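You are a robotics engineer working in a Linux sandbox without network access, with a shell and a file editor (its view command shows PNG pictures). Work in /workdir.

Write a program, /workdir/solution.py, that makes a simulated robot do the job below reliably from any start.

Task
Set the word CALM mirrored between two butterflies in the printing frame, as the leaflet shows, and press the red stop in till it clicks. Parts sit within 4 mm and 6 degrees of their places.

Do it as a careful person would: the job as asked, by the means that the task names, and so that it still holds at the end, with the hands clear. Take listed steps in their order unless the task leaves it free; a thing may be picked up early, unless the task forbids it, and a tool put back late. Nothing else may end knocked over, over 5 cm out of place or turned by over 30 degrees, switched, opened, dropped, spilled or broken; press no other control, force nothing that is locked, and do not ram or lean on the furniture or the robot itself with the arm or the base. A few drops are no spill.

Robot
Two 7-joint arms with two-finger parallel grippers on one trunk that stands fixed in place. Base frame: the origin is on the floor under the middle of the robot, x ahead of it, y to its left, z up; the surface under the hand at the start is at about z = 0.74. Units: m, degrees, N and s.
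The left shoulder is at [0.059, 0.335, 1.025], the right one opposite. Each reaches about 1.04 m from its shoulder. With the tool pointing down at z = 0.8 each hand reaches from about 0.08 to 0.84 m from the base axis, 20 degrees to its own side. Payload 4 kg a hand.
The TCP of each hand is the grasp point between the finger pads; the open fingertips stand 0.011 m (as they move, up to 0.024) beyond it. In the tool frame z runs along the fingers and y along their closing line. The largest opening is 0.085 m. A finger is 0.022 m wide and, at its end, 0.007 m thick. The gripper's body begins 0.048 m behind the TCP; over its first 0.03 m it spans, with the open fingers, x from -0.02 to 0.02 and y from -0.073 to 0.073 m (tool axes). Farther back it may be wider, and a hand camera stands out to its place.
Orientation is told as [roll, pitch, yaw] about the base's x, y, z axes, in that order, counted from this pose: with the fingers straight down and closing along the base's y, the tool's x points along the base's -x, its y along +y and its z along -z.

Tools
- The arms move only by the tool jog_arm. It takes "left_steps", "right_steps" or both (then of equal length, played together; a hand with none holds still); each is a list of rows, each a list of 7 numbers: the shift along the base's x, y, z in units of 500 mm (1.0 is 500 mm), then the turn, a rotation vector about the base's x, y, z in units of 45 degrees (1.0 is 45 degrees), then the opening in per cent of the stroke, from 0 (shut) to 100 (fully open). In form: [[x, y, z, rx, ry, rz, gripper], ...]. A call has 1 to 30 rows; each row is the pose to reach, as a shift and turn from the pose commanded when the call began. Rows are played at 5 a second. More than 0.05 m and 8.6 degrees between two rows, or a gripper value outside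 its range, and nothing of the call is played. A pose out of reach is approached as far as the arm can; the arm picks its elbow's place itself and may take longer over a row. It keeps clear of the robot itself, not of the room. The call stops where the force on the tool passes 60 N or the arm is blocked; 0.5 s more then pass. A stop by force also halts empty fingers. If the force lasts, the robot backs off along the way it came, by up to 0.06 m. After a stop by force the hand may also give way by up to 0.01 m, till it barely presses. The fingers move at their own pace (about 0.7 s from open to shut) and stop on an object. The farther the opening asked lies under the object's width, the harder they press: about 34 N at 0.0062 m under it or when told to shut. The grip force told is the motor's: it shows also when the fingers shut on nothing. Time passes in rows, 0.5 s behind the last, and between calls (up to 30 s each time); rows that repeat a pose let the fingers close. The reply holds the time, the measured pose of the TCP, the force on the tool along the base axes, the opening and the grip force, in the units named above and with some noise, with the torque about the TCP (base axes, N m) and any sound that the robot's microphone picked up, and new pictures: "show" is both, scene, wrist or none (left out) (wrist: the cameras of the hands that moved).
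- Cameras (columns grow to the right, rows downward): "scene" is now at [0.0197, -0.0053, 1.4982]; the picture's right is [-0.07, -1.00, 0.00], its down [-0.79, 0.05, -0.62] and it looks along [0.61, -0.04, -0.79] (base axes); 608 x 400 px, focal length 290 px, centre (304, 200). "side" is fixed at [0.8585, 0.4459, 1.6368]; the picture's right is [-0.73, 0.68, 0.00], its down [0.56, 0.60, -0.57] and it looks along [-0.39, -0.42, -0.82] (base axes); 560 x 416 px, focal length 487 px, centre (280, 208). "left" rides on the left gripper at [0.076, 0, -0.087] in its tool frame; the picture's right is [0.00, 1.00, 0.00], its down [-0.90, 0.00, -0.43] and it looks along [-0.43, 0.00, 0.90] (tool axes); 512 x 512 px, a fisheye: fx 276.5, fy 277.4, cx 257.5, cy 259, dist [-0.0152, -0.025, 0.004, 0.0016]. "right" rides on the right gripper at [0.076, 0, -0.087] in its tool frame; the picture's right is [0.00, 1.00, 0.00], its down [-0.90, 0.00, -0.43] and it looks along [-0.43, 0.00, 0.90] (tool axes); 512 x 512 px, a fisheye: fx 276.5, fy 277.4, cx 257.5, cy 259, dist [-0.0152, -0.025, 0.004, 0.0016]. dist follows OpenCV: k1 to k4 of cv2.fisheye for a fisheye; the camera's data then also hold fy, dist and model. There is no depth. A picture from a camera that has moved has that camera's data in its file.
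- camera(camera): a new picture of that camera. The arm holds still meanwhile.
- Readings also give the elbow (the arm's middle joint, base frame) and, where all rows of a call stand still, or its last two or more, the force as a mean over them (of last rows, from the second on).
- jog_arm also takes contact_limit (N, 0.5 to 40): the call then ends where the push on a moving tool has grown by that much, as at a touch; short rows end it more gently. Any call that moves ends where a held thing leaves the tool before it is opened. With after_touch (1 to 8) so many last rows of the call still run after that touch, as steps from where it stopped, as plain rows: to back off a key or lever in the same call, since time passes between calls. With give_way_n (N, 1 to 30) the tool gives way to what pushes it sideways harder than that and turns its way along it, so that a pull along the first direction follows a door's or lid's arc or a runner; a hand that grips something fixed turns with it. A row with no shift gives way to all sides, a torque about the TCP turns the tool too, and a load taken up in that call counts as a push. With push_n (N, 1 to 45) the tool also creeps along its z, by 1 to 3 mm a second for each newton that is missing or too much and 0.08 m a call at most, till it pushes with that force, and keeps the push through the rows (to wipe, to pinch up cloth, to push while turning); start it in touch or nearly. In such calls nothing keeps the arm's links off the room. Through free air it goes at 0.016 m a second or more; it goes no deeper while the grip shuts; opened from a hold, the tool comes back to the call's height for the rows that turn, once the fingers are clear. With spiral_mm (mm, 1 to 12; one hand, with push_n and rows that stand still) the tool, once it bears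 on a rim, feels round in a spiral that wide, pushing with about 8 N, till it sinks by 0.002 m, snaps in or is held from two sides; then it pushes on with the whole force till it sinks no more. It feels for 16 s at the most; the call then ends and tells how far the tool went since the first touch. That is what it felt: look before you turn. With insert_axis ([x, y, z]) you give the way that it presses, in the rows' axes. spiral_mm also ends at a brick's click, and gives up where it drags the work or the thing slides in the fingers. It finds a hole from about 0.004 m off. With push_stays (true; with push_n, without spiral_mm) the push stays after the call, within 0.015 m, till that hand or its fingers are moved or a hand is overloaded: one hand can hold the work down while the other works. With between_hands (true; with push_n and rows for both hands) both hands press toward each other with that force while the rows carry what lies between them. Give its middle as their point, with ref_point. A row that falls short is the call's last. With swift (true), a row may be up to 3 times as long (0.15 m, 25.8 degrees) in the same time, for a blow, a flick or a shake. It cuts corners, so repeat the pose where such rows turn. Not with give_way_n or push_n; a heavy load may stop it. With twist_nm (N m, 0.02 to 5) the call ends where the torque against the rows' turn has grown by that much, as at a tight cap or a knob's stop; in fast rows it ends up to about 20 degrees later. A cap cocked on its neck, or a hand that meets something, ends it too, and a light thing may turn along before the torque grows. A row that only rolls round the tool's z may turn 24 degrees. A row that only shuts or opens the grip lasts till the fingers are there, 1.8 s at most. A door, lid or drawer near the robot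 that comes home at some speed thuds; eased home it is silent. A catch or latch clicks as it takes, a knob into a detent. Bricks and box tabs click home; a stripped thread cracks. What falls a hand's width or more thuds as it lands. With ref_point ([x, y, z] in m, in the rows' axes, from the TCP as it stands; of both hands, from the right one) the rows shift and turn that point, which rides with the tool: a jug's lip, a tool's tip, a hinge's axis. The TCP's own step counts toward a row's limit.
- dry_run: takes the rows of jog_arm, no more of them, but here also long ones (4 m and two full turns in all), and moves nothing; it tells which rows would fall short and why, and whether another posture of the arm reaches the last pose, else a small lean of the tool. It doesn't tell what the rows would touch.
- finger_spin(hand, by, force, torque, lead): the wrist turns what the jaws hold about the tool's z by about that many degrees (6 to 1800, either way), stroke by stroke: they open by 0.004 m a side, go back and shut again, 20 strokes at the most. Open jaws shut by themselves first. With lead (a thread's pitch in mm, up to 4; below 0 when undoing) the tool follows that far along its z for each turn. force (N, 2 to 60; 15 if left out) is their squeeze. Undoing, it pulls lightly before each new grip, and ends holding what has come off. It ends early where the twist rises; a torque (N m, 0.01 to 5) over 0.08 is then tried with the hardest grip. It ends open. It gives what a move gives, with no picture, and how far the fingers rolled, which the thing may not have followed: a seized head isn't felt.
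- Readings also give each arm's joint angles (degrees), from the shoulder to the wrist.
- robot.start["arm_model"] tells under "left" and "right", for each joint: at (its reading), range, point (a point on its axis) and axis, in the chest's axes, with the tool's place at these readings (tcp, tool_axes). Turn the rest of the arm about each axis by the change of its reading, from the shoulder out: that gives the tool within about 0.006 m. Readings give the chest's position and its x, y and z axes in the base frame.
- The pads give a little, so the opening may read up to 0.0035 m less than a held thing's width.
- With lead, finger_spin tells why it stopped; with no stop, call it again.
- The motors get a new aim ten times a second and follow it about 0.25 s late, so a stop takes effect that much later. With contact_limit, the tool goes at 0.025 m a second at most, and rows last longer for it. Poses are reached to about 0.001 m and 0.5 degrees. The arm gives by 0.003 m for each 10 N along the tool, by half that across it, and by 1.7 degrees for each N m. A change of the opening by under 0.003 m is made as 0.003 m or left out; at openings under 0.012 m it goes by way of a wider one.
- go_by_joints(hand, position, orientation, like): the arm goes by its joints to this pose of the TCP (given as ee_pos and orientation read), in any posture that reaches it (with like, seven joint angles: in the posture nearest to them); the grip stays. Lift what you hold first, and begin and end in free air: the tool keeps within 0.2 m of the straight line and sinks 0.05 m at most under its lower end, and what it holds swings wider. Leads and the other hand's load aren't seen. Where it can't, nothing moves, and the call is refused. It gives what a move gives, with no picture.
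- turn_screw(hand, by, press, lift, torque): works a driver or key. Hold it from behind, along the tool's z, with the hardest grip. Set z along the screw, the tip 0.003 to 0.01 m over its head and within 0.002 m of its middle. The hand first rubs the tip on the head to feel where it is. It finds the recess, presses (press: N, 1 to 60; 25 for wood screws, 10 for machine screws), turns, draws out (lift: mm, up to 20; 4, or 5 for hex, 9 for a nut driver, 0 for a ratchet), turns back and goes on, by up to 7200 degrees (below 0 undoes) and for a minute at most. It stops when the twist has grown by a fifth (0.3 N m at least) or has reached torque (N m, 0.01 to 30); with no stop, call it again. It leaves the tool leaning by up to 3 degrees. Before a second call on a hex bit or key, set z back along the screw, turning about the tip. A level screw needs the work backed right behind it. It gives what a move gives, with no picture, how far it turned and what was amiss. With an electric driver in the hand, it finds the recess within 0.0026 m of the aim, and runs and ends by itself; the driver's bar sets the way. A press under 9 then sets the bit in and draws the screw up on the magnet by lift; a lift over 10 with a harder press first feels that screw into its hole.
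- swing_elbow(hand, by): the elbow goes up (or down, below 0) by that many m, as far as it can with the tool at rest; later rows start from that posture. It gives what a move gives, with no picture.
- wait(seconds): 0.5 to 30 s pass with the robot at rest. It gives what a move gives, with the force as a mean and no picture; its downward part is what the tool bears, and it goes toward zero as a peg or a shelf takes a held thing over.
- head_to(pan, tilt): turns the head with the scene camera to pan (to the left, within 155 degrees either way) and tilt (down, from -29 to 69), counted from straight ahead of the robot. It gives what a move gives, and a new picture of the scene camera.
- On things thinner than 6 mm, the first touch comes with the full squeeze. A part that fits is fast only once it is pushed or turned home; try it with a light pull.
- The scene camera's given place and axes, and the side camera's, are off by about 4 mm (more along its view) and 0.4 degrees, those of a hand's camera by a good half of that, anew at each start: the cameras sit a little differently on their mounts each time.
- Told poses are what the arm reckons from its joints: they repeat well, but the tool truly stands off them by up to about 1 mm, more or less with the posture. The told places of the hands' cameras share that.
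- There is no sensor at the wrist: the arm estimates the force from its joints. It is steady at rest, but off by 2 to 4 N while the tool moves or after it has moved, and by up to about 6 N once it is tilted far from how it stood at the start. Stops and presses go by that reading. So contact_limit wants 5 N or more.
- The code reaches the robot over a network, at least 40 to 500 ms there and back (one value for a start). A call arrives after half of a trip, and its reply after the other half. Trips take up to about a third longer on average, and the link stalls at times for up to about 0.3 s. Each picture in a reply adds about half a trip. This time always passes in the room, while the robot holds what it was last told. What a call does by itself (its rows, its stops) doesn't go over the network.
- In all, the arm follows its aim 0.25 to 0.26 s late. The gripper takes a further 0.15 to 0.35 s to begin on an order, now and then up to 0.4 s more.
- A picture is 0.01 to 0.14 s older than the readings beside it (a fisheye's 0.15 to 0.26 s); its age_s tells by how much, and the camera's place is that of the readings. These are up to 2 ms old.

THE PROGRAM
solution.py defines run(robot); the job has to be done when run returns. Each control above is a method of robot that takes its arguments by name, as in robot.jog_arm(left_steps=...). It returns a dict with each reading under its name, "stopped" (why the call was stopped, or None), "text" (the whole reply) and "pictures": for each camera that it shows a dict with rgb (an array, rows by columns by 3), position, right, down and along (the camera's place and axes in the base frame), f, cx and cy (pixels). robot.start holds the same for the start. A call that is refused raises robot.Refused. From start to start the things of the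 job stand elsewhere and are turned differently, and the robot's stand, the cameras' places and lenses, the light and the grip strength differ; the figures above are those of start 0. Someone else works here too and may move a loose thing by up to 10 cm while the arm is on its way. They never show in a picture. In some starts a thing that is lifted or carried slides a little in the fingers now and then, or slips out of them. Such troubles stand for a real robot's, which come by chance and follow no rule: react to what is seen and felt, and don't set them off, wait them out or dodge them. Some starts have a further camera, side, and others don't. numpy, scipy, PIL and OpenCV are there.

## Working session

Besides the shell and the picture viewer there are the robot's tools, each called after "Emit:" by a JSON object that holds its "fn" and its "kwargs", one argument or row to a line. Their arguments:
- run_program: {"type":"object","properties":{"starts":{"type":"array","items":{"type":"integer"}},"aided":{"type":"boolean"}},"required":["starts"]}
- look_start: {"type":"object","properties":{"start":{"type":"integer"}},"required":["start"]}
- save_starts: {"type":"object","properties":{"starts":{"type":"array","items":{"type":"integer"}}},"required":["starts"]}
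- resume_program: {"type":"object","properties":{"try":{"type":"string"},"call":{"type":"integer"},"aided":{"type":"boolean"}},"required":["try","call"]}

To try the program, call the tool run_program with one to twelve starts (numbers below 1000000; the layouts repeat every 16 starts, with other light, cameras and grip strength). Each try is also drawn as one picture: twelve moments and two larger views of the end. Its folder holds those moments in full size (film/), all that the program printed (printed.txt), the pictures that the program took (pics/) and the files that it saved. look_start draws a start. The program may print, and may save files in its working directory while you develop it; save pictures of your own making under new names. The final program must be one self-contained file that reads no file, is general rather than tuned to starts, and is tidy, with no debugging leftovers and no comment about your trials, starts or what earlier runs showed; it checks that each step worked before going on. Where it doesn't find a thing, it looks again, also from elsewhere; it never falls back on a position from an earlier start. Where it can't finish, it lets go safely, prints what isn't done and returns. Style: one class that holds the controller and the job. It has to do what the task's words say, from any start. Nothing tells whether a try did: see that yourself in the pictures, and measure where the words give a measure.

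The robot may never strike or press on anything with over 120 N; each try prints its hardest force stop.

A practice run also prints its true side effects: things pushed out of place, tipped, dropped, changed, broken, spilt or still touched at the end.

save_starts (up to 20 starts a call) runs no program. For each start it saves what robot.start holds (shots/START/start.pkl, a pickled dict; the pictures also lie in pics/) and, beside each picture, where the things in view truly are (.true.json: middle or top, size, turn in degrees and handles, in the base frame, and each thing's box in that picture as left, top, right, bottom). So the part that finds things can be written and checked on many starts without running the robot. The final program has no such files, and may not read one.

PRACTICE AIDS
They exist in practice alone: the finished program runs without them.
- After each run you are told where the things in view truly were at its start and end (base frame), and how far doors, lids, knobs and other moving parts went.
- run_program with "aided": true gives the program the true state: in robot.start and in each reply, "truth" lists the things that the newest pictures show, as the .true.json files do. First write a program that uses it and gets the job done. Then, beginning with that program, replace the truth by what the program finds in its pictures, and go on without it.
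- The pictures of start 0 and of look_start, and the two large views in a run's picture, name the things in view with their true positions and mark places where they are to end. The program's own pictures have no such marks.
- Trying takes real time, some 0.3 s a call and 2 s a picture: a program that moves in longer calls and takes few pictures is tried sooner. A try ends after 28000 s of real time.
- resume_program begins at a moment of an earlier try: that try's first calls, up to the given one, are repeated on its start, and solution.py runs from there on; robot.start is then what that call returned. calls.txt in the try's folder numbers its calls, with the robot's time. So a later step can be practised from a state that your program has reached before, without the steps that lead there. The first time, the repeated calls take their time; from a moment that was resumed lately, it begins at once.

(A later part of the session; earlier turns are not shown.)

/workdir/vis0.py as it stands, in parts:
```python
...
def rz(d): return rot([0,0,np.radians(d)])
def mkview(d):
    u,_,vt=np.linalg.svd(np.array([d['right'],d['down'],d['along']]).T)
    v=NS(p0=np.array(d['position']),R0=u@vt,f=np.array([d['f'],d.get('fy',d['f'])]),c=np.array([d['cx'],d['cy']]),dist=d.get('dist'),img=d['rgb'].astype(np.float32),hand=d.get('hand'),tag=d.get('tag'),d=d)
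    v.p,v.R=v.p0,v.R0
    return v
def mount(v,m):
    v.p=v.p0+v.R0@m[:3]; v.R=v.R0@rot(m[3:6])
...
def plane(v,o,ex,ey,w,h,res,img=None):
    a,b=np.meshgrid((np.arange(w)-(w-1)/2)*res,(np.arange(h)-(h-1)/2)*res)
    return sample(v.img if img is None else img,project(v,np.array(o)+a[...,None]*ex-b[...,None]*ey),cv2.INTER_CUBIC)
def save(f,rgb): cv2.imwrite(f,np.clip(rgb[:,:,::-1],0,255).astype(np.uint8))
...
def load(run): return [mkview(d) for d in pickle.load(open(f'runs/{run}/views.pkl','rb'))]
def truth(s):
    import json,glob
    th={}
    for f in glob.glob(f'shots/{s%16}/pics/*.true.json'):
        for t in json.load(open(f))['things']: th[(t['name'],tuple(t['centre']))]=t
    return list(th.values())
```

```bash
cd /workdir; sed -i "s/for s in (0,14,2,11):/for s in (0,14,2,11,13):/; s/V=load(f'004_start{s}')/V=load(f'006_start13' if s==13 else f'004_start{s}')/; s/pri=np.r_\[3,3,3,2/pri=np.r_[3,3,0.02,2/; s/; print('     ',x\[10:25\])//" fitframe.py; python3 fitframe.py
cat > t2.py <<'E'
from vis0 import *
M=pickle.load(open('mounts.pkl','rb'))
V=load('006_start13'); T=truth(13); rows=[]
for t in T:
    if t['size'][0]>0.05 or t['tilt']: continue
    h='left' if t['centre'][1]>0 else 'right'
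    vs=[v for v in V if v.tag==t['name'] and v.hand==h]; R=rz(t['yaw']); row=[]
    for v in vs:
        mount(v,M[13,h]); row.append(plane(v,[*t['centre'][:2],0.769],R[:,0],R[:,1],200,180,0.00022))
    rows.append(np.hstack(row))
save('v/a.png',np.vstack(rows))
E
python3 t2.py
```

```text
0 left 1360 0.089 [-0.08  0.3   0.   -0.22] [ 0.77 -0.69 -3.32 -0.13 -0.27 -0.16] kin 0.37
0 right 1260 0.084 [ 1.24 -0.05 -0.    0.05] [-0.57  0.38  1.27 -0.43  0.16 -0.37] kin 0.59
14 left 1369 0.083 [-0.3   0.88  0.   -0.21] [-0.38  0.46  2.39 -0.44  0.19 -0.09] kin 0.34
14 right 1350 0.08 [-0.32  0.66 -0.   -0.75] [ 1.46 -1.86  5.72 -0.12  0.1   0.48] kin 0.41
2 left 1199 0.09 [-0.78 -0.27  0.01  0.27] [ 0.55  1.54 -5.12 -0.08  0.42 -0.15] kin 0.64
2 right 1230 0.084 [-0.54 -1.34 -0.   -0.12] [-2.39  2.11 -3.4   0.11 -0.04  0.35] kin 0.39
11 left 1285 0.088 [-0.2   0.42  0.   -0.46] [ 0.17  1.78 -1.82 -0.14 -0.02  0.21] kin 0.47
11 right 1359 0.094 [ 0.18 -0.27 -0.   -0.43] [-1.98 -1.15 -2.55 -0.11  0.18 -0.17] kin 0.73
13 left 1366 0.076 [-0.11  0.33 -0.    0.77] [ 0.66 -1.08  0.32 -0.39  0.27 -0.22] kin 0.76
13 right 1384 0.085 [0.71 0.77 0.   0.16] [ 0.43 -0.26  0.   -0.49  0.22  0.19] kin 0.55
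```

View /workdir/v/a.png

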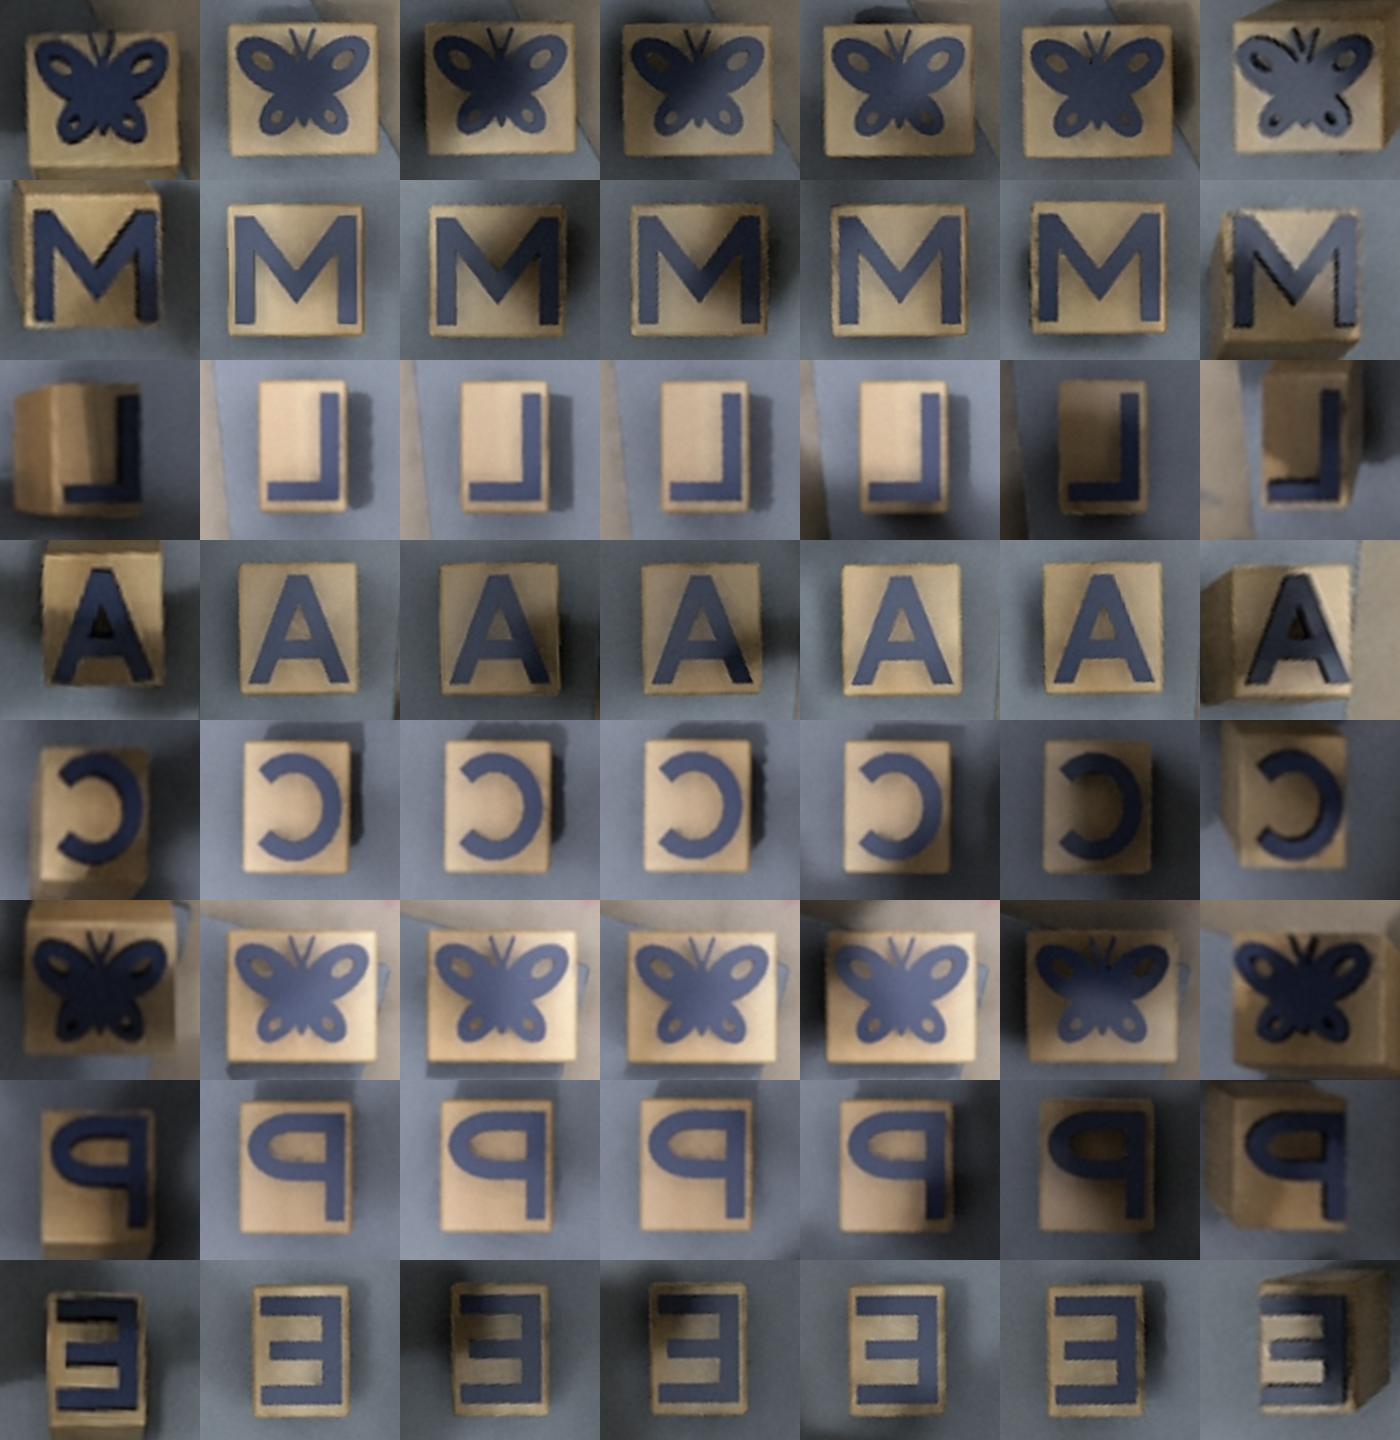

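```bash
cd /workdir; cat > t3.py <<'E'
from vis0 import *
M=pickle.load(open('mounts.pkl','rb'))
V=load('006_start13'); T=truth(13); G={}; res=0.0001; N=441; out=[]
for t in T:
    if t['size'][0]>0.05 or t['tilt']: continue
    h='left' if t['centre'][1]>0 else 'right'
    vs=[v for v in V if v.tag==t['name'] and v.hand==h][1:6]; R=rz(t['yaw']); acc=[]; w=t['size'][0]
    for v in vs:
        mount(v,M[13,h]); c=np.array([*t['centre'][:2],0.766]); yaw=t['yaw']
        for it in range(3):
            R=rz(yaw); im=plane(v,c,R[:,0],R[:,1],N,N,res); g=cv2.GaussianBlur(im[...,0]-im[...,2],(0,0),2)
            def ed(pr,at,sg):
                d=np.gradient(pr)*sg; i=int(at); k=i-18+d[i-18:i+19].argmax(); ww=np.maximum(d[k-6:k+7]-0.4*d[k],0); return (ww*np.arange(k-6,k+7)).sum()/ww.sum()
            a=w/2/res; b=150; e=[]
            for lo,hi in ((-0.8,-0.1),(0.1,0.8)):
                px=g[int(220+lo*b):int(220+hi*b)].mean(0); py=g[:,int(220+lo*a):int(220+hi*a)].mean(1)
                e.append([ed(px,220-a,1),ed(px,220+a,-1),ed(py,220-b,1),ed(py,220+b,-1)])
            e=np.array(e); m=e.mean(0); d=e[1]-e[0]
            c=c+R[:,0]*(m[:2].mean()-220)*res-R[:,1]*(m[2:].mean()-220)*res
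            yaw+=np.degrees((d[:2].mean()/(0.9*b)-d[2:].mean()/(0.9*a))/2)
        sz=(m[1]-m[0])/10,(m[3]-m[2])/10
        R=rz(yaw); im=plane(v,c+[0,0,0.003],R[:,0],R[:,1],N,N,res); acc.append(im)
    print(t['name'],np.round(sz,1),round(yaw-t['yaw'],1))
    G.setdefault(t['name'],[]).extend(acc)
polys={}
for n,acc in G.items():
    im=np.mean(acc,0)
    if n[0]=='b' or n[7] in 'ma': im=(im+im[:,::-1])/2
    w=[t for t in T if t['name']==n][0]['size'][0]
    r=im[...,0]; ins=np.zeros((N,N),np.uint8); a=int(w/2/res*0.97)-4; ins[220-142:220+143,220-a:220+a+1]=1
    rb=im[...,0]-im[...,2]; wood=cv2.erode(((rb>np.median(rb[ins>0])*0+15)&(ins>0)).astype(np.uint8),np.ones((7,7))); gl=cv2.erode(((rb<0)&(ins>0)).astype(np.uint8),np.ones((7,7)))
    f=lambda m:cv2.GaussianBlur(r*m,(0,0),25)/(cv2.GaussianBlur(m.astype(np.float32),(0,0),25)+1e-6)
    m=((r<(f(wood)+f(gl))/2)&(ins>0)).astype(np.uint8)
    k,lab,st,_=cv2.connectedComponentsWithStats(m); m=(lab==1+st[1:,4].argmax()).astype(np.uint8)
    cs,hi=cv2.findContours(m,cv2.RETR_CCOMP,cv2.CHAIN_APPROX_NONE); P=[]
    vis=np.clip(im,0,255).astype(np.uint8).copy()
    for c in cs:
        if cv2.contourArea(c)<100: continue
        p=cv2.approxPolyDP(c,3.2,True); cv2.polylines(vis,[p],True,(0,255,0),1); p=p[:,0]
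        P.append([(round((x-220)/10,1),round((220-y)/10,1)) for x,y in p.tolist()])
    polys[n]=P; out.append(vis); print(n,P)
save('v/a.png',np.vstack([np.hstack(out[:4]),np.hstack(out[4:]+[out[0]*0])]))
E
python3 t3.py
```

```text
butterfly ornament [33.7 29.8] 0.7
letter m block [30.9 29.8] 0.2
letter l block [20.  30.1] 0.4
letter a block [26.8 29.7] 0.8
letter c block [24.2 29.9] -0.5
butterfly ornament [34. 30.] -0.0
letter p block [25.7 30. ] -0.2
letter e block [21.9 29.7] 0.4
butterfly ornament [[(-14.0, 10.2), (-14.6, 9.0), (-14.6, 7.0), (-13.6, 4.5), (-10.6, 1.1), (-7.0, -1.2), (-9.7, -6.0), (-9.8, -7.8), (-9.0, -9.5), (-7.3, -10.2), (-5.2, -9.8), (-1.6, -7.0), (-0.2, -8.5), (1.6, -7.0), (3.8, -9.0), (6.2, -10.1), (7.9, -10.1), (9.2, -9.3), (9.8, -7.8), (9.7, -6.0), (7.0, -1.2), (10.6, 1.1), (13.6, 4.5), (14.6, 7.0), (14.6, 9.0), (13.6, 10.6), (11.3, 11.5), (8.9, 11.3), (2.3, 7.9), (2.0, 9.4), (2.8, 12.9), (2.1, 12.8), (0.7, 9.7), (-0.1, 9.0), (-2.1, 12.8), (-2.7, 13.0), (-2.0, 9.4), (-2.3, 7.9), (-8.9, 11.3), (-12.3, 11.3)], [(10.8, 7.5), (10.7, 6.3), (9.5, 4.9), (8.0, 4.2), (6.7, 4.6), (6.7, 5.7), (7.8, 7.2), (9.3, 7.9)], [(-10.8, 7.5), (-9.3, 7.9), (-7.8, 7.2), (-6.7, 5.7), (-6.7, 4.6), (-8.0, 4.2), (-9.5, 4.9), (-10.7, 6.3)]]
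letter m block [[(-13.4, 11.6), (-13.1, -11.8), (-9.1, -11.5), (-9.0, 1.4), (-8.6, 3.2), (-7.3, 2.2), (-0.1, -7.2), (7.3, 2.2), (8.6, 3.2), (9.0, 1.4), (9.1, -11.5), (13.3, -11.6), (13.2, 11.8), (9.3, 11.8), (0.2, 0.1), (-0.4, 0.2), (-9.3, 11.8)]]
letter l block [[(7.7, 11.6), (4.4, 11.8), (3.8, 11.1), (3.7, -7.2), (2.9, -7.7), (-7.5, -7.8), (-7.6, -11.8), (5.5, -12.0), (7.8, -11.6)]]
letter a block [[(-2.1, 11.8), (-11.0, -11.8), (-6.9, -11.9), (-4.3, -6.7), (2.2, -6.6), (4.8, -7.1), (6.9, -11.9), (10.9, -11.9), (2.3, 11.6)], [(-0.1, 4.1), (1.6, 1.7), (2.8, -1.7), (2.6, -2.3), (-2.8, -2.1), (-1.6, 1.7)]]
letter c block [[(-2.1, 11.9), (-6.1, 10.4), (-8.1, 8.6), (-8.1, 7.7), (-5.8, 5.3), (-1.4, 7.5), (0.6, 7.4), (2.5, 6.6), (4.1, 5.0), (5.4, 2.5), (5.4, -2.4), (4.1, -5.0), (2.0, -6.8), (-1.3, -7.3), (-5.7, -5.2), (-8.0, -7.5), (-8.2, -8.3), (-6.3, -10.2), (-2.0, -11.8), (1.4, -11.7), (4.8, -10.2), (7.9, -7.1), (9.5, -3.5), (9.9, 1.1), (9.4, 4.0), (8.4, 6.3), (4.9, 10.3), (1.6, 11.7)]]
letter p block [[(-8.4, 9.3), (-10.1, 7.0), (-10.6, 5.2), (-10.4, 2.8), (-8.7, 0.0), (-6.5, -1.6), (-3.9, -2.6), (6.0, -3.1), (6.5, -4.7), (6.6, -11.5), (10.3, -11.7), (10.7, -10.6), (10.6, 11.7), (-2.5, 11.9), (-5.2, 11.2)], [(-5.7, 5.5), (-4.4, 6.8), (-1.5, 7.7), (5.9, 7.6), (6.4, 7.1), (6.4, 2.0), (5.8, 1.3), (-3.3, 1.9), (-5.1, 3.3)]]
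letter e block [[(-8.6, 11.9), (-8.9, 8.4), (-8.4, 7.7), (4.2, 7.7), (4.7, 7.3), (4.6, 2.5), (4.1, 2.1), (-6.6, 2.2), (-6.9, 1.7), (-6.6, -1.9), (4.2, -2.0), (4.7, -2.4), (4.7, -5.3), (4.2, -7.5), (-8.6, -7.6), (-8.7, -11.7), (8.6, -11.8), (8.8, 11.8)]]
```

View /workdir/v/a.png

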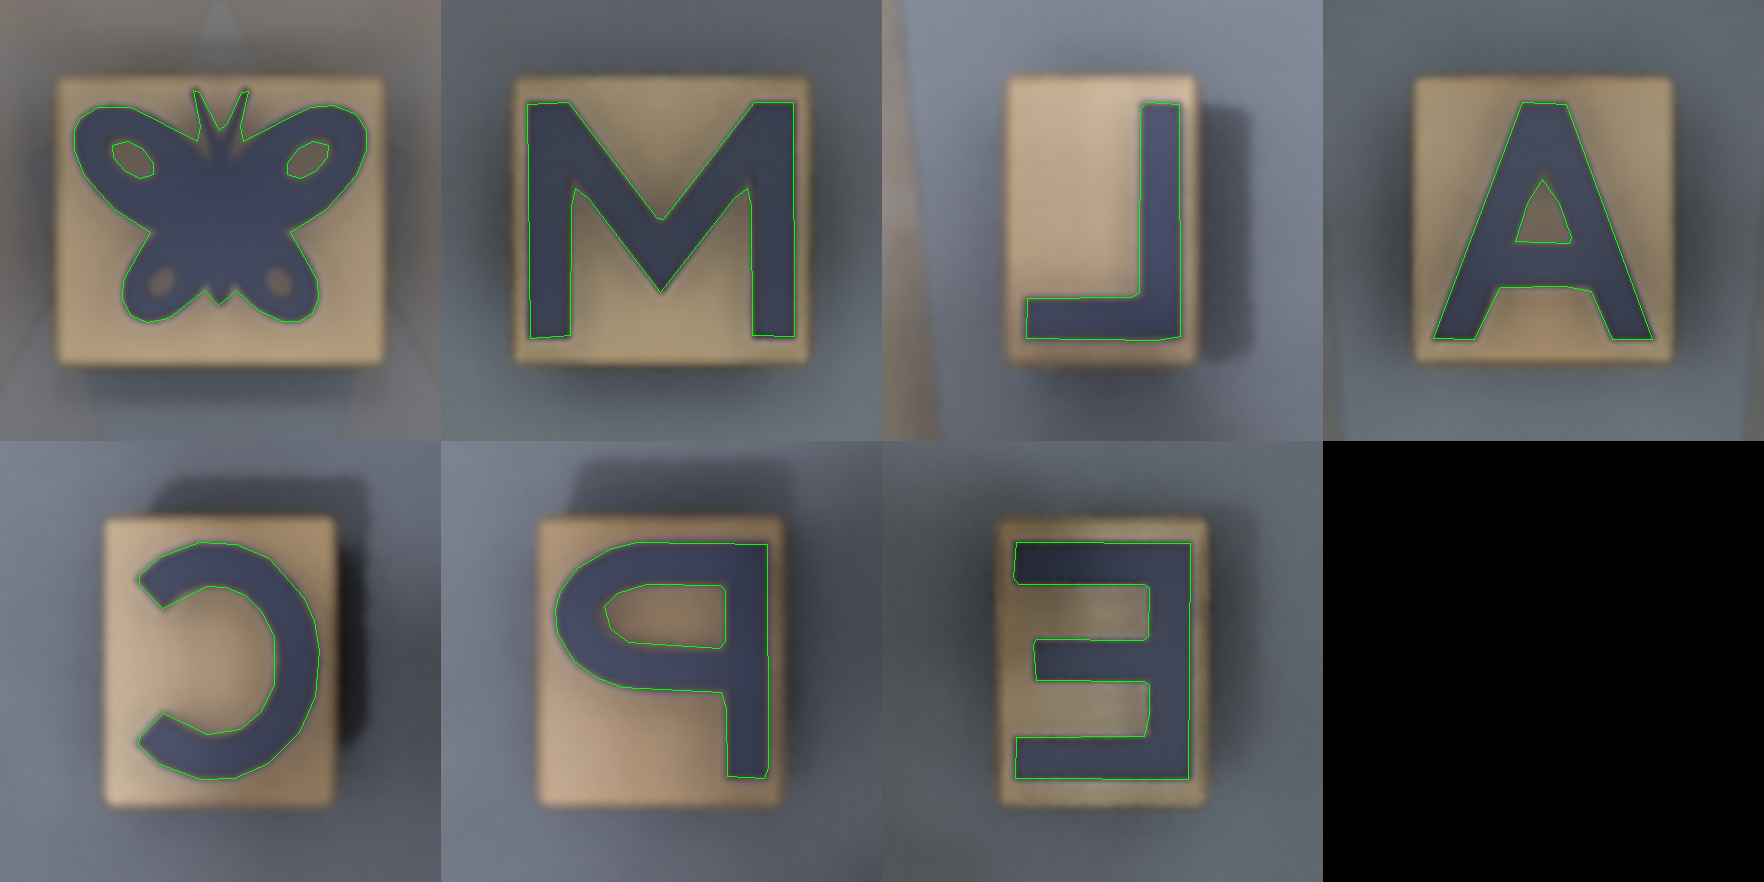

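```bash
cd /workdir; cat > t4.py <<'E'
from vis0 import *
V=load('005_start14')
top=np.hstack([V[i].img[230:,40:472] for i in (1,3,5)])
ims=[]
for s in (0,13):
    d=pickle.load(open(f'shots/{s}/start.pkl','rb'))['pictures']['scene']; v=mkview(d)
    t=[t for t in truth(s) if 'leaf' in t['name']][0]; R=rz(t['yaw']); a=np.radians(55)
    up=R[:,1]*np.cos(a)+np.array([0,0,np.sin(a)]); o=np.array([*t['centre'][:2],0.74])-R[:,1]*0.0965
    ims.append(plane(v,o+up*0.15,R[:,0],up,648,500,0.0008))
save('v/a.png',np.vstack([top,np.hstack(ims)]))
E
python3 t4.py
```

```text
(no output)
```

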